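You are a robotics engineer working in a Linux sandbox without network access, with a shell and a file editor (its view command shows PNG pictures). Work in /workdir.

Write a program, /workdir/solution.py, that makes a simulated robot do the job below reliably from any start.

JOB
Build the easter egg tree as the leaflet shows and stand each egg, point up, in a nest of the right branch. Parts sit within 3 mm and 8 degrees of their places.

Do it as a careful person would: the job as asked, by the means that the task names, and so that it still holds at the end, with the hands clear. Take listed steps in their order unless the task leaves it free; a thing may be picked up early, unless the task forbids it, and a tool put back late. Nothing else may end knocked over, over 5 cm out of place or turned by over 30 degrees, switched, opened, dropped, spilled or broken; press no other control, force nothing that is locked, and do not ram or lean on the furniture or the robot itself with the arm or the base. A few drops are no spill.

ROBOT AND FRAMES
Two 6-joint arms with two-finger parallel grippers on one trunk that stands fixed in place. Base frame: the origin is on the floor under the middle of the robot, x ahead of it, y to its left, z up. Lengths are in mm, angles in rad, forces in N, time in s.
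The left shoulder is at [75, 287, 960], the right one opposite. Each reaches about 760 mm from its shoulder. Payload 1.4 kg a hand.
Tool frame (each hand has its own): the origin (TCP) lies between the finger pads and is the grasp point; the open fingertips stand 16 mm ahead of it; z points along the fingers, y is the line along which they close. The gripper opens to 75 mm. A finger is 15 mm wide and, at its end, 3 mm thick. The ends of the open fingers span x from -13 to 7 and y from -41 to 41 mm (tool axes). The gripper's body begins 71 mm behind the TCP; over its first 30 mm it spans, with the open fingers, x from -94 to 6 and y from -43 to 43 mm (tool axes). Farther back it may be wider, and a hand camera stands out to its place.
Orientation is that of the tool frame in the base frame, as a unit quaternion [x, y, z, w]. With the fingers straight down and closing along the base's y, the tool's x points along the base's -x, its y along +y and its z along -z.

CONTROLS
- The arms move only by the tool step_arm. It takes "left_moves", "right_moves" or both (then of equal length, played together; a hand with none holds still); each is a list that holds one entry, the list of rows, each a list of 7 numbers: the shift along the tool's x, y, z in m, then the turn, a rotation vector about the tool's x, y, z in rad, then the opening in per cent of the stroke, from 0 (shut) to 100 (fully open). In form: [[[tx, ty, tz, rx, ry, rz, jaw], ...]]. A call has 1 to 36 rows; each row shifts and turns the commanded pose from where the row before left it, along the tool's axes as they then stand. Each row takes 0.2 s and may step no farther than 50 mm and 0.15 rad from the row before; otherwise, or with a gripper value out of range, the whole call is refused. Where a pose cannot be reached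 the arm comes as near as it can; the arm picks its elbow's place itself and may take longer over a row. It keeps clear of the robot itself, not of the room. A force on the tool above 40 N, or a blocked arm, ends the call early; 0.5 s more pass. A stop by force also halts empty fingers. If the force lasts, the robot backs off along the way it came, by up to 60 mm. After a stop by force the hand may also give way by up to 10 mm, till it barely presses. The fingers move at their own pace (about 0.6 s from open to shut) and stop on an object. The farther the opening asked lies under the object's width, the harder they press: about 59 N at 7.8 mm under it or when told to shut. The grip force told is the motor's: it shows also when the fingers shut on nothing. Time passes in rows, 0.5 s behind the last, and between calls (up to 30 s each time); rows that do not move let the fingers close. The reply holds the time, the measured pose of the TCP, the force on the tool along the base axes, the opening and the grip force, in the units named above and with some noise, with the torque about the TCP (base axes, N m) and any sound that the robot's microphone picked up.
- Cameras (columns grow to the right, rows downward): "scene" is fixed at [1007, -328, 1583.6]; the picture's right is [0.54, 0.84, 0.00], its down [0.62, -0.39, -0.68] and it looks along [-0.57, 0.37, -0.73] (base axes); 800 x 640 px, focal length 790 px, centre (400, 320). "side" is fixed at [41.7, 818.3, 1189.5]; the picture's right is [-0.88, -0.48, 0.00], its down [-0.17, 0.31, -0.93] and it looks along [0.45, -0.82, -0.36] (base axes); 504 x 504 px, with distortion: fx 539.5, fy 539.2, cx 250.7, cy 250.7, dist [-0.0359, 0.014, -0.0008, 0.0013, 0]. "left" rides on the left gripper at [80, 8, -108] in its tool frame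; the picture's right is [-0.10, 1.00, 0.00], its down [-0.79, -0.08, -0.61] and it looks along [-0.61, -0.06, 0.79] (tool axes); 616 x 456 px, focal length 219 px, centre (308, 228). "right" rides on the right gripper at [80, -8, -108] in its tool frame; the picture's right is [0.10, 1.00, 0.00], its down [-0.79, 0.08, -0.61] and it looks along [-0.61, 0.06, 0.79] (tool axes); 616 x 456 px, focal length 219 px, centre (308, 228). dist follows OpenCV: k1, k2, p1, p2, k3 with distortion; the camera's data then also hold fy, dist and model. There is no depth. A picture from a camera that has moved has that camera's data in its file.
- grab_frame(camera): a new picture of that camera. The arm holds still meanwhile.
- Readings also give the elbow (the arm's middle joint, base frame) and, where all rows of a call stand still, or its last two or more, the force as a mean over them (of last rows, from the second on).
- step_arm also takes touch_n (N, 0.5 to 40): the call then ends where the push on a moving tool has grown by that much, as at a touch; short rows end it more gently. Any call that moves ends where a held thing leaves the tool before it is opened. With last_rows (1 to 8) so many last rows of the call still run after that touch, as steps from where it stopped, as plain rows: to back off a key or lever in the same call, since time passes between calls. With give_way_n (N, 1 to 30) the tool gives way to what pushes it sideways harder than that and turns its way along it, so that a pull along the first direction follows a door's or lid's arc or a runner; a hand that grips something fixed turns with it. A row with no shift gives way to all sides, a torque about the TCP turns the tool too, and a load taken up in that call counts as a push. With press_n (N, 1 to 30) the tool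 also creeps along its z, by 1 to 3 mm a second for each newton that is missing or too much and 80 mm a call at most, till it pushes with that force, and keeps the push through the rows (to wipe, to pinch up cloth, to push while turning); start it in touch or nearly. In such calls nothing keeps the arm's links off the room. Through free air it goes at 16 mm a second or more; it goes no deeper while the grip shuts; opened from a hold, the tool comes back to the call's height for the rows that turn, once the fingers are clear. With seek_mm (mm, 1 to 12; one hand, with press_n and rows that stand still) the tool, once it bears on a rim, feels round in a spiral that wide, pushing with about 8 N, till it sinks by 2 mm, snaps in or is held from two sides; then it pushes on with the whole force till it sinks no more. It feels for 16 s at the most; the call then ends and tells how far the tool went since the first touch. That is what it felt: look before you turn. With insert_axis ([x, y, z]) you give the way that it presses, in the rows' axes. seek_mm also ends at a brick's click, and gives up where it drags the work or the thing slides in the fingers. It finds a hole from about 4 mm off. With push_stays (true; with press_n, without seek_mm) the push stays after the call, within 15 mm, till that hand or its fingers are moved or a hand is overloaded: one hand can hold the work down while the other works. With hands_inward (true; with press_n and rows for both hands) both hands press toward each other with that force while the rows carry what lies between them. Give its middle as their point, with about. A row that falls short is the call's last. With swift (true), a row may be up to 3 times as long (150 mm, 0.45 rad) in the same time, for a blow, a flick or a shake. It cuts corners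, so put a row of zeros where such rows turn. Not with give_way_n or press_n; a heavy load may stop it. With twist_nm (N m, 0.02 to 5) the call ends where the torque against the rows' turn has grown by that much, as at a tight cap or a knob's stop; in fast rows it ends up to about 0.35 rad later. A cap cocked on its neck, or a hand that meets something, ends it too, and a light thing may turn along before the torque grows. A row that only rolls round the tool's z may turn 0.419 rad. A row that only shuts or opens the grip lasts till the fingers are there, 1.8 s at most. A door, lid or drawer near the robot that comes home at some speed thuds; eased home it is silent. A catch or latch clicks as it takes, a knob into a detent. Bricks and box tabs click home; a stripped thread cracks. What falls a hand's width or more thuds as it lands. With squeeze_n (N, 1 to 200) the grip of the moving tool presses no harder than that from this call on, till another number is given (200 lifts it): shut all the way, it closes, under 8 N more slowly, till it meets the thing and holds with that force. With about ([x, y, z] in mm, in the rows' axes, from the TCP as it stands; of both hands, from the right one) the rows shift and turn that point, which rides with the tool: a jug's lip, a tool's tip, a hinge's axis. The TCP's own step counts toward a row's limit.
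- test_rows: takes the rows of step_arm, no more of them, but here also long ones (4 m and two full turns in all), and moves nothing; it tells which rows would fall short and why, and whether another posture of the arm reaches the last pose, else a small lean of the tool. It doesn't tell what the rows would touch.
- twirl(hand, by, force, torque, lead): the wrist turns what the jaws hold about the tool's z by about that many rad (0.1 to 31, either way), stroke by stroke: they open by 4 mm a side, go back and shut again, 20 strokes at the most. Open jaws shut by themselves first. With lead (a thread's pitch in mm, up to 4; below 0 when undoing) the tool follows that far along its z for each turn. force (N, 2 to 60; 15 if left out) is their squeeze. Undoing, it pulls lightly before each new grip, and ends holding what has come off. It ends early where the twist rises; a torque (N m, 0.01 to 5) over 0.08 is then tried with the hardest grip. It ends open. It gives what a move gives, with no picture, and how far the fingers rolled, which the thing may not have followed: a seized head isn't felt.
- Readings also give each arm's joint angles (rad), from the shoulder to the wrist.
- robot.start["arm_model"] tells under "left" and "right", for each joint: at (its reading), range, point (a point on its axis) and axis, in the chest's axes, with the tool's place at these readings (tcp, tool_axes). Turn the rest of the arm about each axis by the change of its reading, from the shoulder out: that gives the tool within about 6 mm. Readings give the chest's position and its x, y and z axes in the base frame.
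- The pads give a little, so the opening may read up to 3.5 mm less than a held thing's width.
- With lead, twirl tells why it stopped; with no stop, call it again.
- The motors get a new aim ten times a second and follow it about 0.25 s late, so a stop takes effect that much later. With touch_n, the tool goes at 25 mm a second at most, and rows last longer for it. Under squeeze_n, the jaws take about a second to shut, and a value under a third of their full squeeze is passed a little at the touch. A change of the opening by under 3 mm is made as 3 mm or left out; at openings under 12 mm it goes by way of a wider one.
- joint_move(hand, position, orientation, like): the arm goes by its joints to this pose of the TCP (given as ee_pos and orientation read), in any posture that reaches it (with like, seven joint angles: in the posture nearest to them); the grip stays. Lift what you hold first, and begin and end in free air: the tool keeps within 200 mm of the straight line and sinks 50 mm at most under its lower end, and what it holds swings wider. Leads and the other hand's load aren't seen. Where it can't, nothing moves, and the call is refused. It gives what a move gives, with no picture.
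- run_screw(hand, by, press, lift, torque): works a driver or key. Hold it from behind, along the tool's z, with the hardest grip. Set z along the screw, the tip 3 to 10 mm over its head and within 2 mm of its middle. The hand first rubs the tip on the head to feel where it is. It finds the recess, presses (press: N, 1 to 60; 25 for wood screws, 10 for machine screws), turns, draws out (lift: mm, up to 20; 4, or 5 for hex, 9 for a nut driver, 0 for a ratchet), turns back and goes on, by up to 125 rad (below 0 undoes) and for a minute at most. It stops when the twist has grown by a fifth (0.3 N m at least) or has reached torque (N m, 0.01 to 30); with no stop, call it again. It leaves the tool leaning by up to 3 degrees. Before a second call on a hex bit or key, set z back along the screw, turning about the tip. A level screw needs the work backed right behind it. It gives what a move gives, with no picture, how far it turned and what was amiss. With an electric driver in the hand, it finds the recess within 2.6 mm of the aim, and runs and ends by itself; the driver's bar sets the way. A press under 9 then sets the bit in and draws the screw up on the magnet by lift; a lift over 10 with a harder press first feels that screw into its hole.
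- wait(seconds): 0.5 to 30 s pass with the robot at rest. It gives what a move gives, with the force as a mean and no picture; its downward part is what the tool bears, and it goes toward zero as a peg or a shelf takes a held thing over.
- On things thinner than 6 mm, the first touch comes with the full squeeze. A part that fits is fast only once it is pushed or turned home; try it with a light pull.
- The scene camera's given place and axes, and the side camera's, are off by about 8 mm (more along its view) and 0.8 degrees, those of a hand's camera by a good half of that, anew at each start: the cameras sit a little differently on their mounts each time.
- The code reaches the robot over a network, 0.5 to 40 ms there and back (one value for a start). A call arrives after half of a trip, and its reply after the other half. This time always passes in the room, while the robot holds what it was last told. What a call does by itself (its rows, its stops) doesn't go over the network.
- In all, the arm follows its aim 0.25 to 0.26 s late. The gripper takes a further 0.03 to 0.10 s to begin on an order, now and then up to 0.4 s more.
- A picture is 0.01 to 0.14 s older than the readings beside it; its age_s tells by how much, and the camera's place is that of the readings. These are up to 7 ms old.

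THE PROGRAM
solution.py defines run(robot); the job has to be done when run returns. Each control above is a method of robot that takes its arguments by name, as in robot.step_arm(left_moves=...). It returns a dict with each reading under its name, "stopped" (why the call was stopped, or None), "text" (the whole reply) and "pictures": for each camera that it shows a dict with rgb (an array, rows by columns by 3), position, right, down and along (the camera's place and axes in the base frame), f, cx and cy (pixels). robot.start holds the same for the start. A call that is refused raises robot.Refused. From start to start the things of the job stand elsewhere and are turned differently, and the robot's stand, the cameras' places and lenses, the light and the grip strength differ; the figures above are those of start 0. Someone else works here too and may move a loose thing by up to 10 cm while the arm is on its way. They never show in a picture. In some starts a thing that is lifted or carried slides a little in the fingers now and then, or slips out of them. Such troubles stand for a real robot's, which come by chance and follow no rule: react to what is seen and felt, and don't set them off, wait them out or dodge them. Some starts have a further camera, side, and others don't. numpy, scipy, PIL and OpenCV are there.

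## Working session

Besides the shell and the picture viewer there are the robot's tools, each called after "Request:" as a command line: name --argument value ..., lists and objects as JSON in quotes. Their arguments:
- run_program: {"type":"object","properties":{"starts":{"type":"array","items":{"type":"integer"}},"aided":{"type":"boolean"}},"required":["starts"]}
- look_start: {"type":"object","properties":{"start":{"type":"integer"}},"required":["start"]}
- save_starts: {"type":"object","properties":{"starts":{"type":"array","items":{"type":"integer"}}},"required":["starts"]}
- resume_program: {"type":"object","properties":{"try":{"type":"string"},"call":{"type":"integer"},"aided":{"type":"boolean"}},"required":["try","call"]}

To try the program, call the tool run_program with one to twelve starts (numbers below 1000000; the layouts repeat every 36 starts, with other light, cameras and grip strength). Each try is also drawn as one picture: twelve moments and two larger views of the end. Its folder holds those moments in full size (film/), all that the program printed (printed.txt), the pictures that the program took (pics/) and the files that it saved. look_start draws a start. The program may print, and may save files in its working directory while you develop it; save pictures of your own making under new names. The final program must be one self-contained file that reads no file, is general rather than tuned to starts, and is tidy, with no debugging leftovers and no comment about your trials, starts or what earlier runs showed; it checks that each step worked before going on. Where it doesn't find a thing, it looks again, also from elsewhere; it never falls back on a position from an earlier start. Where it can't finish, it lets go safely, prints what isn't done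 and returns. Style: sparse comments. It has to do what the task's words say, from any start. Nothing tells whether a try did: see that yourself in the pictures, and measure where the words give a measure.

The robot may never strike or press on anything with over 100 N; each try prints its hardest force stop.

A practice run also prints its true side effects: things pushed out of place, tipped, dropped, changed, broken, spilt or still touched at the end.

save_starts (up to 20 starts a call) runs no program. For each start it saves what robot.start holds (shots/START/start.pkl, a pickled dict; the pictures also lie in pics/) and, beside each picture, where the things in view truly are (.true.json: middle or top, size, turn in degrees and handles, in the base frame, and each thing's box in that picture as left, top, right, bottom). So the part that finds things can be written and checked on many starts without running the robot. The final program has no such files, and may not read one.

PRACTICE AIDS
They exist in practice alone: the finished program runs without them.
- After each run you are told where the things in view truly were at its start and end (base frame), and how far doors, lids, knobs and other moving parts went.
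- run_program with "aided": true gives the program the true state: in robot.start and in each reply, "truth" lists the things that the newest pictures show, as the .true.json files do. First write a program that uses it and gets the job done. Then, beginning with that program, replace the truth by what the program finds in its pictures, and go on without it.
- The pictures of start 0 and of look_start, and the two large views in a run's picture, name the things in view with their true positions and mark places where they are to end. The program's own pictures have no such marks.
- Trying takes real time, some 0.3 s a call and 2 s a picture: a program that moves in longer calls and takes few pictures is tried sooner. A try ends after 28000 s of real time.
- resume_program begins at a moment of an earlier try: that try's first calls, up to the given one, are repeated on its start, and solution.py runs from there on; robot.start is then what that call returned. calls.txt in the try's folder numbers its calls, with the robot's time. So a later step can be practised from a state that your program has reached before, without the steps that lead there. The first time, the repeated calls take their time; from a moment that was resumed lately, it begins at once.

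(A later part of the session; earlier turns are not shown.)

```bash
cd /workdir && cat src/c_vision.py
```

```text
# ---------------------------------------------------------------- seeing

def mode(samples, start, width):
    for _ in range(6):
        weight = np.exp(-0.5 * (((samples - start) / width) ** 2).sum(1))
        start = (weight @ samples + 2 * start) / (weight.sum() + 2)
    return start


TONE_LEAST, TONE_STEP, TONE_CELLS = np.array([-0.9, -1.1, -2.4]), np.array([0.016, 0.02, 0.15]), (140, 140, 22)


@cache
def colour_table():
    """The odds of each stuff, on a grid of colours."""
    cells, table = np.float32(np.indices(TONE_CELLS).reshape(3, -1).T * TONE_STEP + TONE_LEAST), []
    for path, spread in COLOURS.values():
        beads = np.concatenate([np.linspace(a, b, 8) for a, b in zip(path, path[1:])])
        table.append(((1 + cdist(cells / spread, beads / spread, 'sqeuclidean') / 8) ** -5.5).mean(1) / np.prod(spread) / 16)
    return np.float32(table)


class View:
    """A picture from a hand camera, whose pose is the body `eye`."""

    def __init__(self, picture, eye):
        self.eye, self.f = eye, picture['f']
        self.centre = np.array([picture['cx'], picture['cy']]) - 0.5
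        self.rgb = cv2.GaussianBlur(np.asarray(picture['rgb'], np.float32), (0, 0), 0.6)
        self.size = np.array(self.rgb.shape[1::-1])
        r, g, b = np.log(self.rgb + 8).transpose(2, 0, 1)
        self.tone = np.stack([r - g, g - b, (r + g + b) / 3], -1)

    def project(self, points):
        c = apply(inv(self.eye.T), points)
        return c[..., :2] / np.maximum(c[..., 2:], 1e-3) * self.f + self.centre

    def inside(self, u, border=0):
        return ((u >= border) & (u <= self.size - 1 - border)).all(-1)

    def rays(self, u):
        return unit(np.c_[(u - self.centre) / self.f, np.ones(len(u))])

    def cast(self, things, u):
        T = self.eye.T
        return cast(things, T[:3, 3], self.rays(u) @ T[:3, :3].T)

    def grid(self, step):
        return np.mgrid[:self.size[1]:step, :self.size[0]:step][::-1].transpose(1, 2, 0)

    def at(self, image, u):
        u = np.rint(np.clip(u, 0, self.size - 1)).astype(int)
        return image[u[..., 1], u[..., 0]]

    def balance(self, things, board=None):
        """Rate each pixel as each stuff, with the board and the table setting the colours. Returns the board's."""
        u = self.grid(8).reshape(-1, 2)
        tones, on_board = self.at(self.tone, u), self.cast(things, u)[2] == STUFFS.index('board')
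        width, step = np.array([0.05, 0.07, 0.4]), np.mean(COLOURS['table'][0], 0)
        if board is None:
            fits = [np.exp(-0.5 * (((tones[:, None] - tones[on_board][::5] - d) / width) ** 2).sum(2)) for d in (0, step)]
            board = tones[on_board][::5][(fits[0][on_board].sum(0) * fits[1].sum(0)).argmax()]
        board = mode(tones[on_board], board, width)
        table = mode(tones[~on_board], board + step, width)
        light = table - step if np.mean(self.at(self.rgb, u)[on_board, 0] > 250) > 0.3 else board
        cells = [np.ravel_multi_index(np.moveaxis(np.rint((self.tone - zero - TONE_LEAST) / TONE_STEP).astype(int), 2, 0), TONE_CELLS, 'clip')
                 for zero in (light, board)]
        self.odds = np.array([odds[cells[i in PALE]] for i, odds in enumerate(colour_table())])
        # For each stuff: 1 where a pixel may be of it, -1 where it is plainly another, 0 where that cannot be told.
        rival = self.odds[:-1].max(0)
        agree = self.odds > rival / 5
        agree[PALE] = agree[PALE].any(0)
        akin = agree.copy()
        for kin in (REDS, GREENS, OCHRES):
            akin[kin] |= agree[kin].any(0)
        self.verdict = (np.int8(agree) - ~akin) * (rival > np.maximum(self.odds[-1], 0.3))
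        return board

    def verdicts(self, stuff, u):
        col, row = np.moveaxis(np.clip(u + 0.5, 0, self.size - 1).astype(int), -1, 0)
        return self.verdict[stuff, row, col] * self.inside(u)

    def samples(self, things, wanted, margin):
        """Points on the wanted things, in the camera's axes, with their stuffs; small patches get more than their share."""
        u = np.mgrid[-margin:self.size[0] + margin:6, -margin:self.size[1] + margin:6].reshape(2, -1).T
        depth, owner, stuff, _ = self.cast(things, u)
        patch = (owner + 1) * len(STUFFS) + stuff
        chance = np.sqrt(32 / np.bincount(patch)[patch]) * np.array([thing in wanted for thing in things] + [False])[owner]
        keep = np.random.default_rng(0).random(len(u)) < chance
        return self.rays(u[keep]) * depth[keep, None], stuff[keep]

    def discord(self, points, stuff, moves=np.zeros((1, 6))):
        """For each small move of the camera, the share of the points that fall on a wrong colour."""
        c = points - moves[:, None, :3] - np.cross(moves[:, None, 3:], points)
        verdict = self.verdicts(stuff, c[..., :2] / np.maximum(c[..., 2:], 1) * self.f + self.centre)
        return ((verdict < 0).sum(1) + 5) / ((verdict != 0).sum(1) + 20)

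    def align(self, things, wanted, cov):
        """Move the camera, within the doubt `cov`, to where the picture's colours best agree with the things."""
        rng, root, (points, stuff) = np.random.default_rng(0), np.linalg.cholesky(cov), self.samples(things, wanted, 48)
        tries, best = rng.normal(size=(900, 6)), np.zeros((1, 6))
        for _ in range(7):
            tries = np.r_[best, tries]
            best = tries[np.argsort(self.discord(points, stuff, tries @ root.T) + 0.006 * (tries ** 2).sum(1))[:20]]
            tries = best[rng.integers(20, size=250)] + rng.multivariate_normal(np.zeros(6), np.cov(best.T) * 0.4, 250)
        self.eye.local = self.eye.local @ screw(root @ best[0])

    def locate(self, things, wanted):
        """Fit the camera to the edges of the wanted things, by way of their colours if need be. Returns the fit's merit."""
        eye, start, cov, fits = self.eye, self.eye.local, self.eye.cov, []
        for widen in (0, 2, 10):
            eye.local, eye.cov = start, cov
            if widen:
                self.align(things, wanted, (cov + np.diag(np.repeat([2, 0.01], 3) ** 2)) * widen)
            refine([self], things, [eye], (12, 6, 3), wanted)
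            found = self.last.found
            fits.append((found.sum() / (len(found) + 20) - 2 * self.discord(*self.samples(things, wanted, 0))[0], eye.local))
            if fits[-1][0] > 0.4:
                break
        merit, eye.local = max(fits, key=lambda fit: fit[0])
        return merit

    def outline(self, things, wanted):
        """Points on the visible edges of the wanted things, their normals in the picture and the stuff on either side."""
        eye, parts = self.eye.T[:3, 3], []
        for thing in wanted:
            T = thing.T
            origin = apply(inv(T), eye)
            for solid in thing.solids:
                front = (solid.planes[:, :3] @ origin + solid.planes[:, 3] > 0)[solid.faces]
                ends = solid.ends[(front[:, 0] != front[:, 1]) | (front.all(1) & solid.sharp)]
                gap = (6 if thing.kind == 'board' else 3) * max(np.linalg.norm(origin - solid.centre), 100) / self.f
                marks = np.r_[0, np.cumsum(np.linalg.norm(ends[:, 1] - ends[:, 0], axis=1))]
                along = np.arange(gap / 2, marks[-1], gap)
                k = np.searchsorted(marks, along) - 1
                way = unit(ends[k, 1] - ends[k, 0])
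                x = ends[k, 0] + way * (along - marks[k])[:, None]
                rows = np.c_[x, apply(T, x), way @ T[:3, :3].T, np.full(len(x), things.index(thing))]
                parts.append(rows[(x[:, 2] > solid.span[0]) & (x[:, 2] < solid.span[1])])
        rows = np.concatenate(parts)
        rows = rows[self.inside(self.project(rows[:, 3:6]), 4)]
        local, world, way, owner = rows[:, :3], rows[:, 3:6], rows[:, 6:9], rows[:, 9].astype(int)
        u, far = self.project(world), np.linalg.norm(world - eye, axis=1)
        n = unit(self.project(world + 0.1 * way) - u) @ [[0, 1], [-1, 0]]
        depth, met, stuff, normal = (a.reshape(3, len(u), *a.shape[1:])
                                     for a in self.cast(things, np.r_[u, u - 1.2 * n, u + 1.2 * n]))
        hidden = (depth[0] < far - 1) | ((met[1:] != owner) & (depth[1:] < far - 8)).any(0) | (met[1:] != owner).all(0)
        plain = (stuff[1] == stuff[2]) & ((normal[1] * normal[2]).sum(1) > 0.8) & (abs(depth[1] - depth[2]) < 8)
        keep = ~hidden & ~plain & (stuff[1:] != STUFFS.index('grip')).any(0)
        return SimpleNamespace(local=local[keep], owner=owner[keep], u=u[keep], n=n[keep], sides=stuff[1:, keep])

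    def across(self, m, steps):
        """The colours at these steps (pixels) across the outline m, and where they were taken."""
        line = np.float32(m.u[:, None] + m.n[:, None] * steps[:, None])
        beside = np.float32(m.n @ [[0, 1], [-1, 0]])[:, None]
        if not len(line):
            return np.zeros((0, len(steps), 3)), line
        return sum(cv2.remap(self.rgb, line + k * beside, None, cv2.INTER_LINEAR, borderMode=cv2.BORDER_REPLICATE)
                   for k in (-1, 0, 1)) / 3, line

    def match(self, things, wanted, reach):
        """The outline, with the best edge within reach (pixels) across each point and how good that edge is."""
        m = self.outline(things, wanted)
        steps = np.arange(-reach - 5, reach + 5.1, 0.5)
        rgb, line = self.across(m, steps)
        slope = np.linalg.norm(np.gradient(rgb, axis=1), axis=2) * 2
        pixel = np.rint(np.clip(line, 0, self.size - 1)).astype(int)
        first, second = (self.odds[side[:, None], pixel[..., 1], pixel[..., 0]] for side in m.sides)
        vote = ndimage.uniform_filter1d((first - second) / (first + second + 1), 7, axis=1)
        change = (np.roll(vote, 6, 1) - np.roll(vote, -6, 1)) / 2
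        alike = np.isin(m.sides, [STUFFS.index('bird'), STUFFS.index('board')]).all(0) | (m.sides[0] == m.sides[1])
        trust = np.where(alike[:, None], 0.3 * (reach < 5), np.clip(change + 0.2 * (reach < 5), 0, 1))
        peak = (slope >= np.roll(slope, 1, 1)) & (slope >= np.roll(slope, -1, 1)) & (abs(steps) <= reach) & (slope > 2.5)
        merit = peak * trust * np.minimum(slope / 12, 1)
        j = np.clip((merit * slope ** 0.3 * np.exp(-0.5 * (steps / reach) ** 2)).argmax(1), 1, len(steps) - 2)
        a, b, c = (slope[np.arange(len(j)), j + k] for k in (-1, 0, 1))
        m.goal = m.u + m.n * (steps[j] + np.clip(0.25 * (a - c) / np.minimum(a - 2 * b + c, -1e-6), -1, 1))[:, None]
        m.weight = merit[np.arange(len(j)), j]
        return m


def refine(views, things, free, reaches, wanted=None):
    """Move the free bodies until the things' outlines lie on the edges in the views.

    Returns, for each thing, how many outline points were in sight and which share of them found an edge.
    """
    priors = [(vars(body).pop('rest', body.local), np.linalg.inv(body.cov)) for body in free]
    for reach in reaches:
        matches = [view.match(things, wanted or things, reach) for view in views]
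        for tolerance in np.array([1, 0.7, 0.5, 0.4]) * reach / 4 + 0.3:
            H, g = block_diag(*[P for _, P in priors]), np.concatenate(
                [P @ twist(inv(body.local) @ rest) for body, (rest, P) in zip(free, priors)])
            poses = np.array([thing.T for thing in things])
            for view, m in zip(views, matches):
                world = np.einsum('nij,nj->ni', poses[m.owner, :3], np.c_[m.local, np.ones(len(m.local))])
                m.miss = ((m.goal - view.project(world)) * m.n).sum(1)
                c = apply(inv(view.eye.T), world)
                push = (np.c_[m.n, -(m.n * c[:, :2]).sum(1) / c[:, 2]] * view.f / c[:, 2:]) @ view.eye.T[:3, :3].T
                J = np.zeros((len(world), 6 * len(free)))
                for i, body in enumerate(free):
                    sign = np.array([body in thing.chain() for thing in things])[m.owner] * 1.0 - (body is view.eye)
                    k, T = np.flatnonzero(sign), body.T
                    along = push[k] @ T[:3, :3] * sign[k, None]
                    J[k, 6 * i:6 * i + 6] = np.c_[along, np.cross(apply(inv(T), world[k]), along)]
                weight = m.weight / (1 + (m.miss / tolerance) ** 2) ** 2 / max(0.7, tolerance) ** 2
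                H, g = H + J.T @ (J * weight[:, None]), g + J.T @ (weight * m.miss)
            for body, d in zip(free, np.linalg.solve(H, g).reshape(-1, 6)):
                body.local = body.local @ screw(d)
    cov = np.linalg.inv(H)
    for i, body in enumerate(free):
        body.cov = cov[6 * i:6 * i + 6, 6 * i:6 * i + 6]
    for view, m in zip(views, matches):
        view.last, m.found = m, (m.weight > 0.05) & (abs(m.miss) < 1)
    owner, found = np.concatenate([m.owner for m in matches]), np.concatenate([m.found for m in matches])
    return {thing: ((owner == i).sum(), found[owner == i].sum() / max((owner == i).sum(), 1)) for i, thing in enumerate(things)}


# ---------------------------------------------------------------- finding

def resting(kind):
    """The ways a thing can rest on a level surface, as poses about a point of that surface."""
    def spun(T, step, end=360):
        return [upright((0, 0, 0), yaw) @ T for yaw in np.arange(0, end, step) * DEG]

    if kind in REACH:
        return spun(np.eye(4), 4, 180)
    if kind == 'bird':
        sides = [pose((0, 32 * s, 13.5), turn(0, 99 * s * DEG)) for s in (-1, 1)]
        return spun(np.eye(4), 8) + spun(sides[0], 8) + spun(sides[1], 8)
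    lying = pose((-24, 0, 13.5 if kind == 'trunk piece' else 21), turn(1, np.pi / 2))
    return [np.eye(4)] + ([] if kind == 'foot' else spun(lying, 15))


@cache
def skin(kind):
    """Points spread over a thing's surface, with their normals, the area each stands for and their stuff."""
    rng, parts = np.random.default_rng(0), []
    solids = [solid for solid in SHAPES[kind] if solid.span != UNSEEN]
    for solid in solids:
        t = solid.triangles
        area = np.linalg.norm(np.cross(t[:, 1] - t[:, 0], t[:, 2] - t[:, 0]), axis=1) / 2
        k = rng.choice(len(t), 400, p=area / area.sum())
        points = np.einsum('nk,nkj->nj', rng.dirichlet([1, 1, 1], 400), t[k])
        bare = np.flatnonzero(np.all([(other.distance(points) > 0.19) | (other is solid) for other in solids], 0))
        few = bare[:180 // len(solids)]
        parts.append((points[few], solid.normals[k[few]], np.full(len(few), area.sum() * len(bare) / 400 / len(few)),
                      np.full(len(few), solid.stuff)))
    return [np.concatenate(a) for a in zip(*parts)]


def likeness(views, things, thing):
    """A thing's pixels: the share with a wrong colour (of its worst stuff), the count with the right one, the share in sight."""
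    points, normals, area, stuff = skin(thing.kind)
    points, normals, tally, shown = apply(thing.T, points), normals @ thing.T[:3, :3].T, np.zeros((3, len(STUFFS))), 0
    for view in views:
        to_eye, u = view.eye.T[:3, 3] - points, view.project(points)
        far = np.linalg.norm(to_eye, axis=1)
        facing, bare = (to_eye * normals).sum(1) / far, view.cast(things, u)[0] > far - 1.5
        pixels, verdict = area * facing * (facing > 0.3) * (view.f / far) ** 2, view.verdicts(stuff, u) * bare
        tally += [np.bincount(stuff, pixels * view.inside(u) * (verdict == sign), len(STUFFS)) for sign in (-1, 0, 1)]
        shown = max(shown, pixels @ (bare & view.inside(u)) / pixels.sum())
    return SimpleNamespace(wrong=(tally[0] / ((1, 0.5, 1) @ tally + 30)).max(), right=tally[2].sum(), shown=shown)


def gains(view, things):
    """For every third pixel: how much better each stuff explains it than the things do, and their depth."""
    u = view.grid(3)
    depth, _, stuff, _ = view.cast(things, u.reshape(-1, 2))
    odds, stuff = view.odds[:, ::3, ::3], stuff.reshape(u.shape[:2])
    known = np.where(stuff < 2, odds[:2].max(0), np.take_along_axis(odds, stuff[None], 0)[0])
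    return np.clip(np.log((odds + 1) / (known + 1)), -2.5, 2.5) * view.verdict[:, ::3, ::3].any(0), depth.reshape(u.shape[:2])


def evidence(views, maps, surface, T, shifts):
    """How much a thing posed at T and moved by each of the shifts adds to explaining the views."""
    points, normals, area, stuff = surface
    points, normals, total = apply(T, points), normals @ T[:3, :3].T, 0
    for view, (gain, depth) in zip(views, maps):
        to_eye = view.eye.T[:3, 3] - points - shifts[:, None]
        far = np.linalg.norm(to_eye, axis=2)
        pixels = area * np.maximum((to_eye * normals).sum(2), 0) * view.f ** 2 / far ** 3
        u = view.project(points + shifts[:, None])
        col, row = np.moveaxis(((np.clip(u, 0, view.size - 3) + 1.5) / 3).astype(int), 2, 0)
        total = total + (gain[stuff, row, col] * pixels * view.inside(u) * (depth[row, col] > far - 6)).sum(1)
    return total


def candidates(views, things, kind, spots, seats):
    """The likeliest poses of one more thing of this kind, resting on one of the spots or in one of the seats."""
    maps, surface, rests = [gains(view, things) for view in views], skin(kind), resting(kind)
    hint = 0
    for view, (gain, _) in zip(views, maps):
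        near, u = ndimage.uniform_filter(gain[SHAPES[kind][0].stuff], 3), view.project(spots + UP * 16)
        hint = hint + np.maximum(near[tuple((np.clip(u, 0, view.size - 1)[:, ::-1] / 3).astype(int).T)], 0) * view.inside(u)
    spots = spots[np.argsort(-hint)[:max(min((hint > 0.5).sum(), 900), 1)]]
    scores = np.array([evidence(views, maps, surface, T, spots) for T in rests])
    ways, least = np.array([T[:3, 2] for T in rests]), max(0.2 * scores.max(), 30)
    found = [T for T in seats if evidence(views, maps, surface, T, np.zeros((1, 3)))[0] > least]
    for standing in (True, False) * 4:
        i, j = np.unravel_index((scores * ((ways[:, 2:] > 0.5) == standing)).argmax(), scores.shape)
        if scores[i, j] > least:
            found.append(shifted(rests[i], spots[j]))
            scores[np.ix_(np.linalg.norm(ways - ways[i], axis=1) < 1, np.linalg.norm(spots - spots[j], axis=1) < 14)] = 0
    return found


def wings(view, things):
    """The red patches in a view that have pale wood all round them and are none of the things, each as its pixels."""
    red = view.odds[REDS].max(0) > np.delete(view.odds, REDS, 0).max(0)
    pale = view.odds[PALE].max(0) > np.delete(view.odds, PALE, 0).max(0) / 4
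    labels, found = ndimage.label(red, np.ones((3, 3)))[0], []
    for i, (rows, cols) in enumerate(ndimage.find_objects(labels)):
        window = np.s_[max(rows.start - 5, 0):rows.stop + 5, max(cols.start - 5, 0):cols.stop + 5]
        away, green = ndimage.distance_transform_edt(labels[window] != i + 1), view.rgb[window][..., 1]
        rim = (away > 2) & (away < 3.5)
        if 8 < (away == 0).sum() < 3000 and pale[window][rim].mean() > 0.65:
            half = (np.percentile(green[away == 0], 10) + np.median(green[rim])) / 2
            patch, rim = (np.argwhere(mask)[:, ::-1] + (window[1].start, window[0].start) for mask in ((away < 2) & (green < half), rim))
            within, around = (np.isin(view.cast(things, u)[2], REDS).sum() / max(len(u), 1) for u in (patch, rim))
            vivid = len(patch) > 20 and np.percentile(view.at(view.tone, patch)[:, 0], 80) > np.median(view.at(view.tone, rim)[:, 0]) + 0.35
            if vivid and (within < 0.2 or around > within - 0.15):
                found.append(patch)
    return found


def bird_candidates(views, things, kind, spots, seats):
    """The bird has the board's colour, so it is sought by its wing: resting poses that lay the wing on a red patch."""
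    found, best = [], []
    for view in views:
        eye = view.eye.T[:3, 3]
        for patch, rest, level in product(wings(view, things), resting(kind), (spots[:, 2].min(), spots[:, 2].max())):
            ray = view.eye.T[:3, :3] @ np.r_[(patch.mean(0) - view.centre) / view.f, 1]
            corners = apply(rest, [(x, -7.4 * np.sign(ray @ rest[:3, 1]), z) for x, z in WING]) + UP * level
            shift = eye + ray * (corners[:, 2].mean() - eye[2]) / ray[2] - corners.mean(0)
            triangle = np.c_[view.project(corners + shift), np.ones(3)]
            shared = (np.c_[patch, np.ones(len(patch))] @ np.linalg.pinv(triangle) > -0.03).all(1).sum()
            overlap = shared / (abs(np.linalg.det(triangle)) * 0.6 + len(patch) - shared)
            if overlap > 0.65 and ray[2] < 0 and np.linalg.norm(spots - shift - UP * level, axis=1).min() < 9:
                found.append((shifted(rest, shift + UP * level), overlap))
    for T, _ in sorted(found, key=lambda pair: -pair[1]):
        if all(np.linalg.norm((T - other)[:3] * (1, 1, 1, 0.02)) > 0.5 for other in best):
            best.append(T)
    return best[:12] + seats


def riders(things, thing):
    return [other for other in things if thing in other.chain()]


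def fit_alone(views, things, thing, T, spread, reaches):
    """Fit one thing, with all that it carries, from the pose T, and tell how well the views bear it out."""
    thing.put(T, spread, thing.parent)
    refine(views, things, [thing], reaches, riders(things, thing))
    found, weight, miss = np.concatenate([(view.last.found, view.last.weight, view.last.miss) for view in views], 1)
    fit = likeness(views, things, thing)
    fit.quality = (found + weight * np.exp(-2 * miss ** 2)).sum() / (len(miss) + 10) - fit.wrong
    fit.share, fit.T, fit.cov = found.sum() / max(len(miss), 1), thing.T, thing.cov
    return fit


def keep_best(thing, fits):
    best = max(fits, key=lambda fit: fit.quality)
    thing.put(best.T, np.zeros(6), thing.parent)
    thing.cov = best.cov
    return best


def fit_spin(views, things, thing):
    """Turn a thing with a square peg about its axis to where the peg's edges stand out best."""
    start, angles, scores = thing.local, np.arange(-45, 45, 3) * DEG, []
    for angle in angles:
        thing.local, score = start @ upright((0, 0, 0), angle), 0
        for view in views:
            m = view.outline(things, [thing])
            tones = np.log(view.across(m, np.arange(-1.4, 1.5, 0.7))[0][m.local[:, 2] > PEGS[thing.kind][0] + 1] + 8)
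            contrast = np.linalg.norm(tones[:, 2:] - tones[:, :-2], axis=2).max(1)
            score += (contrast / (contrast + 0.12) - 0.3).sum()
        scores.append(score + np.exp(-(angle / 0.15) ** 2))
    thing.local = start @ upright((0, 0, 0), angles[np.argmax(scores)])
    thing.cov[5, 5] += (2 * DEG) ** 2
    refine(views, things, [thing], (2, 1.5), [thing])


def fit_tipping(views, things, branch):
    """Fit a branch and all above it, trying the angles that an egg may have tipped it to."""
    level = upright(branch.T[:3, 3], heading(branch.T))
    poses = [branch.T] + [level @ pose(R=turn(1, angle * DEG)) for angle in (0, -3.5, 3.5, -7, 7)]
    keep_best(branch, [fit_alone(views, things, branch, T, (3, 2, 1, 2, 2, 1.5), (7, 3, 1.5)) for T in poses])


def fit_widely(views, things, thing, axes, spread):
    """Fit a thing from many poses that are strewn round its present one by `spread` (mm, degrees) in the given axes."""
    rng, fits = np.random.default_rng(0), [fit_alone(views, things, thing, thing.T, (1, 1, 1, 1, 1, 1), (3, 1.5))]
    fits[0].quality += 0.15
    for scale in np.linspace(1.2, 0.4, 24):
        best = keep_best(thing, fits)
        if best.share > 0.8:
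            break
        frame = pose(apply(best.T, skin(thing.kind)[0].mean(0)), axes)
        T = frame @ screw(rng.normal(size=6) * spread * np.repeat([scale, scale * DEG], 3)) @ inv(frame) @ best.T
        fits.append(fit_alone(views, things, thing, T, (4, 4, 4, 6, 6, 6), (10, 5, 2.5, 1.5)))
    return keep_best(thing, fits).share


def find(views, things, kind, spots, seats):
    """The best fit of one more thing of this kind to the views, with the trust that it earns; or None."""
    thing, fits = Thing(kind, np.eye(4), np.ones(6)), []
    for T in (bird_candidates if kind == 'bird' else candidates)(views, things, kind, spots, seats):
        lying = lean(T) > 1
        spread = (5, 5, 2, 10, 10, 15) if lying else (5, 5, 0.1, 0.1, 0.1, 15)
        fit = fit_alone(views, things + [thing], thing, T, spread, (8, 4, 2, 1.5))
        fit.thing = Thing(kind, fit.T, spread)
        fit.trust = (fit.quality + 0.25 * (kind == 'bird') - 0.1 * lying) * min(fit.shown / 0.7, 1)
        if fit.quality > 0.35 and fit.wrong < 0.3 and fit.right > 60 and Room(things).gap(part_balls(kind, fit.T)) > -6:
            fits.append(fit)
    return max(fits, key=lambda fit: fit.trust * fit.right ** 0.2, default=None)


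def find_board(view, level):
    """Where a level board at this height best lies between table on all sides, as the view shows it."""
    area = Thing('board', upright((450, 0, level)), np.ones(6))
    area.solids = [Solid(box((-250, 250), (-600, 600), (-1, 0)), 'board')]
    tone = view.balance([area])
    cells = np.mgrid[50:950:5, -800:800:5].transpose(1, 2, 0)
    u = view.project(np.dstack([cells, np.full(cells.shape[:2], level)]))
    table, board = view.at(view.odds[0], u), view.at(view.odds[1], u)
    vote = np.float32((board - table) / (board + table + 1) * view.inside(u))
    best = []
    for yaw in np.arange(-9, 10, 3) * DEG:
        off = abs(np.mgrid[-230:231:5, -440:441:5].transpose(1, 2, 0) @ turn(2, yaw)[:2, :2]) - (150, 370)
        edge = off.max(2)
        score = cv2.filter2D(vote, -1, np.float32(np.where(edge < 0, 0.3 + 0.7 * (edge > -40), -1.0 * (edge < 40))),
                             borderType=cv2.BORDER_CONSTANT)
        best.append((score.max(), yaw, *cells.reshape(-1, 2)[score.argmax()]))
    _, yaw, x, y = max(best)
    return upright((x, y, level), yaw), tone
```

```bash
cd /workdir && cat src/d_arm.py src/e_plan.py
```

```text
# ---------------------------------------------------------------- arms

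class Mishap(Exception):
    """A step did not go as it should."""


UPPER, FORE, WRIST, BEND, TCP = 264.0, 252.24, 74.0, 0.24017, np.array([44.0, 0.0, 166.3])
LOWEST = np.array([-2.3, -1.45, 0.44, -1.47, -1.47, -1.97])
HIGHEST = np.array([2.3, 1.97, 2.95, 1.47, 1.47, 1.97])
PLAY = np.array([3.0, 1.0, 0.7, 0.8, 2.0, 1.3]) / 1000
STROKE, SPARE = 75.0, 0.07


def links(q):
    """The middles of the shoulder, the elbow and both wrist joints, from the arm's foot."""
    pitch = np.cumsum(q[1:4]) - (0, BEND, 0)
    out = 20 + np.r_[0, np.cumsum((UPPER, FORE, WRIST) * np.sin(pitch))]
    return np.c_[out * np.cos(q[0]), out * np.sin(q[0]), np.r_[0, np.cumsum((UPPER, FORE, WRIST) * np.cos(pitch))]]


def forward(q):
    R = turn(2, q[0]) @ turn(1, q[1] + q[2] + q[3]) @ turn(0, q[4]) @ turn(2, q[5])
    return pose(links(q)[3] + R @ TCP, R)


def inverse(T):
    wrist = T[:3, 3] - T[:3, :3] @ TCP
    swing = np.arctan2(wrist[1], wrist[0])
    M = turn(2, swing).T @ T[:3, :3]
    pitch = np.arctan2(M[0, 2], M[2, 2]) % (2 * np.pi)
    out, up = np.hypot(wrist[0], wrist[1]) - 20 - WRIST * np.sin(pitch), wrist[2] - WRIST * np.cos(pitch)
    bend = np.arccos(np.clip((out ** 2 + up ** 2 - UPPER ** 2 - FORE ** 2) / (2 * UPPER * FORE), -1, 1))
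    lift = np.arctan2(out, up) - np.arctan2(FORE * np.sin(bend), UPPER + FORE * np.cos(bend))
    return np.array([swing, lift, bend + BEND, pitch - lift - bend - BEND,
                     -np.arcsin(np.clip(M[1, 2], -1, 1)), np.arctan2(M[1, 0], M[1, 1])])


def load(q):
    """Roughly, the weight's lever on each joint."""
    levers = 0.62 * np.sin(np.cumsum(q[1:4]))
    return np.r_[0, np.cumsum(levers[::-1])[::-1], 0.4 * np.sin(q[4]) * np.cos(q[1:4].sum()), 0]


def slopes(f, x):
    """How the pose f(x) moves, in its own axes, with each element of x."""
    back = inv(f(x))
    return np.array([twist(back @ f(x + d)) for d in 1e-5 * np.eye(len(x))]).T / 1e-5


@cache
def hand_balls(opening):
    """Balls (x, y, z, radius) that fill out the hand, in the tool's axes."""
    z = np.array([15.5, 9, 1, -8, -18, -28, -38, -49, -60])
    backs, thicks = np.interp(-z, (-16, 11, 37, 60), (-7, -26, -47, -92)), np.interp(-z, (-16, 11, 37, 60), (3, 7, 17, 24))
    balls = [(x, side * (opening / 2 + y), c, np.interp(-c, (0, 60), (0, 4)))
             for c, back, thick in zip(z, backs, thicks) for x in np.linspace(back, 6.5, int((6.5 - back) / 11) + 2)
             for side in (-1, 1) for y in (0, thick)]
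    balls += [(x, y, -79, 10) for x in np.linspace(-86, -2, 7) for y in np.linspace(-35, 35, 6)]
    balls += [(-44, 0, c, 32) for c in (-105, -125, -145, -170)] + [(-82, 0, -98, 17)]
    return np.array(balls + [(x, 0, -120, 13) for x in range(-5, 75, 15)] + [(86, y, -116, 17) for y in (-7, 7)])


class Arm:
    """One arm: its readings, a running estimate of how they differ from the truth, and its moves."""

    def __init__(self, robot, name):
        self.robot, self.name, self.sign = robot, name, 1 if name == 'right' else -1
        self.foot = pose((60, -300 * self.sign, 960))
        self.read(robot.start)
        self.command, self.jaw, self.side, self.held = self.told, STROKE, np.zeros(6), None
        self.lag = np.array([(-7, -28, -22, -19, -13, -13), (6, 22, 16, 16, 11, 12)]) / 1000
        picture = robot.start['pictures'].get(name) or robot.grab_frame(camera=name)['pictures'][name]
        axes = Rotation.from_matrix(np.c_[picture['right'], picture['down'], picture['along']]).as_matrix()
        self.mount = inv(self.told) @ pose(picture['position'], axes)
        # Joint offsets, joint sag, the foot's pose and the camera mount's pose.
        self.bias = np.zeros(24)
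        self.doubt = np.diag(np.r_[0.015, 0.02, 0.02, 0.05, 0.04, 0.04, [0.012] * 6,
                                   np.repeat([8, 0.012, 3.5, 0.008], 3)] ** 2)
        self.eye, self.tone = Body(np.eye(4)), None
        self.hand = Thing('hand', inv(self.mount), (4, 4, 4, 0.3, 0.3, 0.3), self.eye)
        self.predict()
        self.home = self.joints(pose((340, -250 * self.sign, 970), downward(0, 5 * DEG)))
        self.park = self.joints(pose((280, -460 * self.sign, 970), downward(-0.5 * self.sign, 0)))

    def read(self, reply):
        self.reply, self.opening = reply, reply[self.name + '_grip_width']
        self.told = pose(reply[self.name + '_ee_pos'], Rotation.from_quat(reply[self.name + '_orientation']).as_matrix())
        j = reply[self.name + '_joint angles']
        q = np.array([self.sign * j[0], j[1], j[3], j[4], self.sign * (j[5] - np.pi / 2), self.sign * j[6]])
        scale = np.repeat([10, 1400], 3)
        J, off = slopes(forward, q) * scale[:, None], twist(inv(self.foot @ forward(q)) @ self.told) * scale
        self.q = q + np.linalg.solve(J.T @ J + 1e6 * np.eye(6), J.T @ off)

    def eye_at(self, q, side, bias):
        true = q + bias[:6] + bias[6:12] * load(q) - PLAY * side
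        return self.foot @ screw(bias[12:18]) @ forward(true) @ self.mount @ screw(bias[18:])

    def predict(self):
        self.eye.local = self.expected = self.eye_at(self.q, self.side, self.bias)
        self.H = slopes(lambda bias: self.eye_at(self.q, self.side, bias), self.bias)
        self.eye.cov = self.spread = self.H @ self.doubt @ self.H.T + np.diag(np.repeat([0.1, 3e-4], 3) ** 2)
        self.before = self.foot @ screw(self.bias[12:18])
        self.after = self.mount @ screw(self.bias[18:]) @ self.hand.local
        self.hand.solids = hand_shape(self.opening)

    def learn(self):
        """Take the camera's pose as fitted to a picture into the estimate."""
        seen, cov = self.eye.local, self.eye.cov
        gain = self.doubt @ self.H.T @ np.linalg.inv(self.spread)
        for _ in range(2):
            self.bias = self.bias + gain @ twist(inv(self.eye_at(self.q, self.side, self.bias)) @ seen)
        self.doubt = self.doubt - gain @ (self.spread - cov) @ gain.T
        self.predict()

    def tool(self, q, side=0):
        return self.before @ forward(q + self.bias[:6] + self.bias[6:12] * load(q) - PLAY * side) @ self.after

    def unsure(self, q):
        """By how many mm the tool may lie beside where it is expected at q."""
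        J = slopes(lambda bias: self.eye_at(q, 0, bias) @ self.hand.local, self.bias)[:3]
        return np.sqrt(np.trace(J @ self.doubt @ J.T))

    def joints(self, T, side=0, spare=0):
        """The readings at which the tool is truly at T, or None if they lie over `spare` beyond the ranges in use."""
        q = inverse(inv(self.before) @ T @ inv(self.after)) - self.bias[:6] + PLAY * side
        q = q - self.bias[6:12] * load(q)
        return q if (q > LOWEST - spare).all() and (q < HIGHEST + spare).all() and q[2] + self.bias[2] > 0.3 else None

    def balls(self, q, hand):
        """Balls that fill out the arm at q, with the given ones in its hand."""
        joints = apply(self.foot, links(q))
        motor = joints[3] - turn(2, q[0]) @ turn(1, q[1:4].sum()) @ (62, 0, 0)
        limbs = np.concatenate([np.linspace(a, b, n) for a, b, n in zip(joints, joints[1:], (5, 7, 2))] + [[motor]])[2:]
        return np.r_[np.c_[apply(self.tool(q), hand[:, :3]), hand[:, 3]], np.c_[limbs, np.full(len(limbs), 42)]]

    def send(self, aims, rest, **options):
        """Command the joint angles one after the other, then hold still for `rest` rows."""
        rows, jaw = [], float(np.clip(self.jaw / STROKE * 100, 0, 100))
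        for aim in aims:
            goal = self.foot @ forward(aim)
            whole = twist(inv(self.command) @ goal)
            for left in range(int(max(np.linalg.norm(whole[:3]) / 48, np.linalg.norm(whole[3:]) / 0.145)) + 1, 0, -1):
                d = twist(inv(self.command) @ goal) / left
                self.command = self.command @ screw(d)
                rows.append([*map(float, d[:3] / 1000), *map(float, d[3:]), jaw])
        rows += [[0, 0, 0, 0, 0, 0, jaw]] * rest
        start = self.q
        for i in range(0, len(rows), 36):
            reply = self.robot.step_arm(**{self.name + '_moves': [rows[i:i + 36]]}, **options)
            trouble = reply['stopped'] or next((key for key in reply if 'out of reach' in key), None)
            self.read(reply)
            if trouble:
                self.restart()
                break
            if self.held and self.opening < 8:
                trouble = f'the {self.held.kind} is lost'
                break
        self.doubt[:6, :6] += np.eye(6) * (0.004 ** 2 * np.linalg.norm(self.q - start) + 0.0003 ** 2)
        self.predict()
        if trouble:
            raise Mishap(f'the {self.name} arm stopped: {trouble}')

    def restart(self):
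        """After a stop, make the commanded pose a known one again."""
        self.command = shifted(self.told, UP * 3)
        try:
            self.robot.joint_move(hand=self.name, position=self.command[:3, 3].tolist(), like=list(self.reply[self.name + '_joint angles']),
                                  orientation=Rotation.from_matrix(self.command[:3, :3]).as_quat().tolist())
        except self.robot.Refused:
            self.command = self.told
        self.read(self.robot.wait(seconds=0.5))

    def follow(self, route, pace=42, ease=False):
        """Go through the joint angles of the route, at `pace` mm a row, commanding ahead by the joints' friction.

        With ease, the commands end in the middle of the friction, where no joint creeps on.
        """
        aims, q, run = [], self.q, np.zeros(6)
        for goal in route:
            d = twist(inv(forward(q)) @ forward(goal))
            count = int(max(np.linalg.norm(d[:3]) / pace, np.linalg.norm(d[3:]) / 0.12, abs(goal - q).max() / 0.15)) + 1
            step = (goal - q) / count
            for _ in range(count):
                q, run = q + step, np.where(step * run > 0, run + step, step)
                self.side = np.clip(self.side + step / 0.003, -1, 1)
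                aims.append(q + self.lag.mean(0) + self.side * (self.lag[1] - self.lag[0]) / 2)
        pushed = aims[-1]
        self.send(aims + ([pushed, pushed, q + self.lag.mean(0)] if ease else []), 0 if ease else 2)
        for i in np.flatnonzero((abs(run) > 0.009) & (abs(self.q - q) < 0.02)):
            self.lag[int(run[i] > 0), i] += 0.4 * (q[i] - self.q[i])

    def line(self, T, pace=14):
        """Take the tool straight to T."""
        start = self.hand.T
        d = twist(inv(start) @ T)
        count = int(np.linalg.norm(d[:3]) / 25) + 1
        route = [self.joints(start @ screw(d * (k + 1) / count), 0, SPARE) for k in range(count)]
        if route[-1] is None:
            raise Mishap(f'the {self.name} arm cannot reach')
        self.follow([q for q in route if q is not None], pace)

    def run_up(self, away):
        """A small step in all joints, enough to free each from its friction, that moves the tool about by `away`."""
        J = self.hand.T[:3, :3] @ slopes(self.tool, self.q)[:3]
        least, plain = np.array([9, 20, 16, 16, 15, 15]) / 1000, np.linalg.pinv(J) @ away
        steps = [signs * np.maximum(least, signs * plain) for signs in map(np.array, product((-1, 1), repeat=6))]
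        return min((step for step in steps if step[1] < 0), key=lambda step: np.linalg.norm(J @ step - away))

    def hit(self, T, away):
        """Back off and come to T, so that every joint ends moving and lands alike each time."""
        back = self.run_up(away)
        q = self.joints(T, -np.sign(back), SPARE)
        if q is None:
            raise Mishap(f'the {self.name} arm cannot reach')
        self.follow([q + back, q + back, q + back / 2, q], 40, ease=True)

    def dip(self, angle):
        """Lower the arm by the shoulder alone; friction holds the other joints where they are."""
        aim = self.q + self.lag.mean(0)
        aim[1] = self.q[1] + self.lag[1, 1]
        self.side[1] = 1
        self.send([aim + np.eye(6)[1] * angle * k / 3 for k in (1, 2, 3)], 2)

    def shut(self, force):
        self.jaw = 0
        self.send([], 3, squeeze_n=force)

    def open(self, opening):
        """Stop leaning on what is held, then let go."""
        self.send([self.q + self.lag.mean(0)], 0)
        self.jaw = opening
        self.send([], 1)


# ---------------------------------------------------------------- planning

CEILING, LEVERS = 1040, np.array([450, 450, 330, 220, 160, 90])
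FINGER = np.array([(6.5, 16), (-7, 16), (-26, -11)])


def downward(swing, tilt):
    """The fingers pointing down, then tilted about their closing line (below 0: the camera goes low) and swung round."""
    return turn(2, swing) @ np.diag([-1.0, 1, -1]) @ turn(1, tilt)


def apart(a, b):
    return cdist(a[:, :3], b[:, :3]) - a[:, 3:] - b[:, 3]


class Room:
    """What is in the way: the solids of some things, and some balls."""

    def __init__(self, things, balls=np.zeros((0, 4))):
        placed = [(thing.T, solid) for thing in things for solid in thing.solids]
        self.bounds = np.array([[*apply(T, solid.centre), solid.radius] for T, solid in placed])
        self.planes, self.balls = [solid.planes @ inv(T) for T, solid in placed], balls

    def gap(self, balls, least=25.0):
        near = apart(self.bounds, balls) < least
        for i in np.flatnonzero(near.any(1)):
            some, planes = balls[near[i]], self.planes[i]
            least = min(least, ((some[:, :3] @ planes[:, :3].T + planes[:, 3]).max(1) - some[:, 3]).min())
        return apart(self.balls, balls).min(initial=least)


def fixture(points, parent, stuff='grip'):
    thing = Thing('fixture', np.eye(4), np.ones(6))
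    thing.parent, thing.solids = parent, [Solid(points, stuff, UNSEEN)]
    return thing


def part_balls(kind, T):
    return np.c_[apply(T, skin(kind)[0][::2]), np.ones(len(skin(kind)[0][::2]))]


def grasps(kind, T, ways):
    """Ways to hold a part that rests at T, in families that come to the same where it may be set down in `ways` turns.

    A hold gives the tool's pose in the part's axes and the point and width between the pads; a rough one is unfit for pegs.
    """
    lying, families = lean(T) > 0.8, {}
    swings, tilts = np.arange(0, 360, 360 / max(ways, 24)), range(-90, 36, 10 if ways < 30 else 5)
    if lying:
        swings = np.arctan2(T[2, 1], T[2, 0]) / DEG + np.array([0, 180, -15, 15, 165, 195])
        tilts = [sign * tilt for sign in (-1, 1) for tilt in (35, 42, 48, 55, 62, 75, 90, 105, 120)]
    # The point between the pads, the height that the fingertips stay above, the width, roughness, swings and tilts.
    if kind in REACH:
        holds = [((0, 0, 7), 2.5, 24.6, False, (0, 180), tilts)]
        holds += [((x, 0, 9), 2.5, 45.8, True, (30, 150, 210, 330), (-20, -35, -50)) for x in (-REACH[kind], REACH[kind])]
    elif kind == 'bird':
        holds = [((0, 0, 50.5), 0, 58, True, (90, 270), tilts) if lying else ((0, 0, 37), 27, 14.8, False, (0, 180), tilts)]
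    elif kind == 'trunk piece':
        holds = [((0, 0, 21 if lying else 24), 6, 27, False, swings, tilts)]
    else:
        holds = [((0, 0, 24.5), 14.5, 42, False, swings, tilts)]
    bottom = apply(T, np.concatenate([solid.points for solid in SHAPES[kind]]))[:, 2].min()
    for point, clear, width, rough, swings, tilts in holds:
        for swing, tilt in product(swings, tilts):
            R, depth = downward(swing * DEG, tilt * DEG), 3
            for M, spare in ((T[:3, :3] @ R, apply(T, point)[2] - bottom - 2.5), (R, point[2] - clear)):
                if M[2, 2] < -0.45:
                    depth = max(depth, ((-FINGER @ M[2, ::2]).max() + abs(M[2, 1]) * (width / 2 + 12) - spare) / -M[2, 2])
            grasp = SimpleNamespace(T=pose(point - R[:, 2] * min(depth, 14), R), point=point, width=width, rough=rough)
            turns = (swing + 0.01) * ways // 360
            families.setdefault(rounded(upright((0, 0, 0), -turns * 2 * np.pi / ways) @ grasp.T), []).append(grasp)
    return list(families.values())


def rounded(T):
    return (np.rint(T[:3] * [50, 50, 50, 2] + 0.01) + 0.0).tobytes()


def strain(q):
    """A cost for postures near the ends of the joints' ranges."""
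    return np.inf if q is None else (np.maximum(0.2 - np.minimum(q - LOWEST, HIGHEST - q), 0) ** 2).sum() * 60


class Rater:
    """Rates the tool's poses at a place and straight above it, by the arm's posture and the room round the hand."""

    def __init__(self, things, supports):
        self.room, self.floor, self.known = Room([thing for thing in things if thing not in supports]), Room(supports), {}

    def __call__(self, arm, T, opening, lift, least=0):
        key = arm, opening, lift, rounded(T)
            self.known[key] = self.rate(arm, T, hand_balls(opening), lift, least)

    def rate(self, arm, T, hand, lift, least):
        postures, cost = [arm.joints(shifted(T, UP * up)) for up in (0, lift)], 0
        if postures[0] is None or postures[1] is None:
            return np.inf
        for q in (*postures, np.mean(postures, 0)):
            balls = arm.balls(q, hand)
            gap = min(self.room.gap(balls, 14), self.floor.gap(balls[balls[:, 3] > 5], 14))
            if gap < least + 3 or self.floor.gap(balls, 0) < least:
                return np.inf
            cost = max(cost, strain(q) + ((14 - gap) / 4) ** 2 + q[4] ** 2 / 2)
        over = arm.joints(shifted(T, UP * (lift + 40)))
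        roofed = over is not None and self.room.gap(arm.balls(over, hand), 8) < 8
        return cost + 5 * roofed + (T[2, 0] + 0.2) ** 2 * 2 + max(q[0] * arm.sign, 0)


def route(arm, goal, room, hand, effort):
    """Joint angles, one a row, that take the arm to the goal well clear of the room but for both ends; or None."""
    rng, ends = np.random.default_rng(0), [(balls, room.gap(balls)) for balls in (arm.balls(q, hand) for q in (arm.q, goal))]
    front = np.flatnonzero(hand[:, 3] < 2)

    def free(q):
        balls = arm.balls(q, hand)
        margin = min([20] + [gap - 1 + 0.15 * max(np.linalg.norm((balls - end)[front], axis=1).max() - 35, 0) for end, gap in ends])
        return balls[0, 2] < CEILING and room.gap(balls, margin) >= margin

    def between(a, b, step):
        return np.linspace(a, b, int(np.linalg.norm(arm.balls(a, hand) - arm.balls(b, hand), axis=1).max() / step) + 2)[1:]

    def grow(tree, aim):
        """Lengthen the tree's nearest path toward the aim as far as it is free."""
        path = min(tree, key=lambda path: np.linalg.norm((path[-1] - aim) * LEVERS))
        way = list(takewhile(free, between(path[-1], aim, 8)))
        if way:
            tree.append(path + way[-1:])
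        return way and way[-1]

    trees, aim = ([[arm.q]], [[goal]]), goal
    for turn_no in range(effort):
        near, far = trees[turn_no % 2], trees[1 - turn_no % 2]
        reached = [] if aim is None else grow(near, aim)
        if len(reached) and np.array_equal(grow(far, reached), reached):
            break
        if rng.random() < 0.6:
            step = rng.normal(size=3) * rng.choice([10, 40]) + UP * rng.choice([20, 70])
            aim = arm.joints(shifted(arm.tool(far[rng.integers(len(far))][-1]), step))
        else:
            aim = np.clip(rng.dirichlet([1, 1, 1]) @ [arm.q, goal, arm.home] + rng.normal(size=6) * 0.3, LOWEST, HIGHEST)
    else:
        return None
    corners = trees[0][-1] + trees[1][-1][::-1]
    marks, q, rows = [q for a, b in zip(corners, corners[1:]) for q in between(a, b, 30)], arm.q, []
    while marks:
        k = next((k for k in range(len(marks) - 1, 0, -1) if all(map(free, between(q, marks[k], 8)[::-1]))), 0)
        spent = 0
        for q in between(q, marks[k], 4):
            spent += 4 / np.clip(1.6 * room.gap(arm.balls(q, hand)), 8, 40)
            if spent >= 0.9:
                rows, spent = rows + [q], 0
        marks, rows = marks[k + 1:], rows + [q]
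    return rows


def vantages(arm, target, worth):
    """Postures with the target in the camera's view, the best first: near, and with a line of sight of high worth."""
    found = []
    for bearing, out, up, aside, tilt in product(range(0, 360, 30), (70, 120, 180, 260), (40, 90, 150), (0, -35, 35, -70, 70), (0, -20, -40)):
        T = pose(target + turn(2, bearing * DEG) @ (-out, 0, up), downward((bearing + aside) * DEG, tilt * DEG))
        camera = T @ arm.mount
        x, y, z = apply(inv(camera), target)
        if abs(x) < 0.95 * z and -0.7 * z < y < 0.45 * z and T[2, 3] < 1030:
            q, ray = arm.joints(T), target - camera[:3, 3]
            if strain(q) < 1:
                found.append(((worth(unit(ray)) if worth else 1) * 200 / max(np.linalg.norm(ray), 190) - 0.06 * np.linalg.norm(q - arm.q), q))
    return [q for _, q in sorted(found, key=lambda pair: -pair[0])]
```

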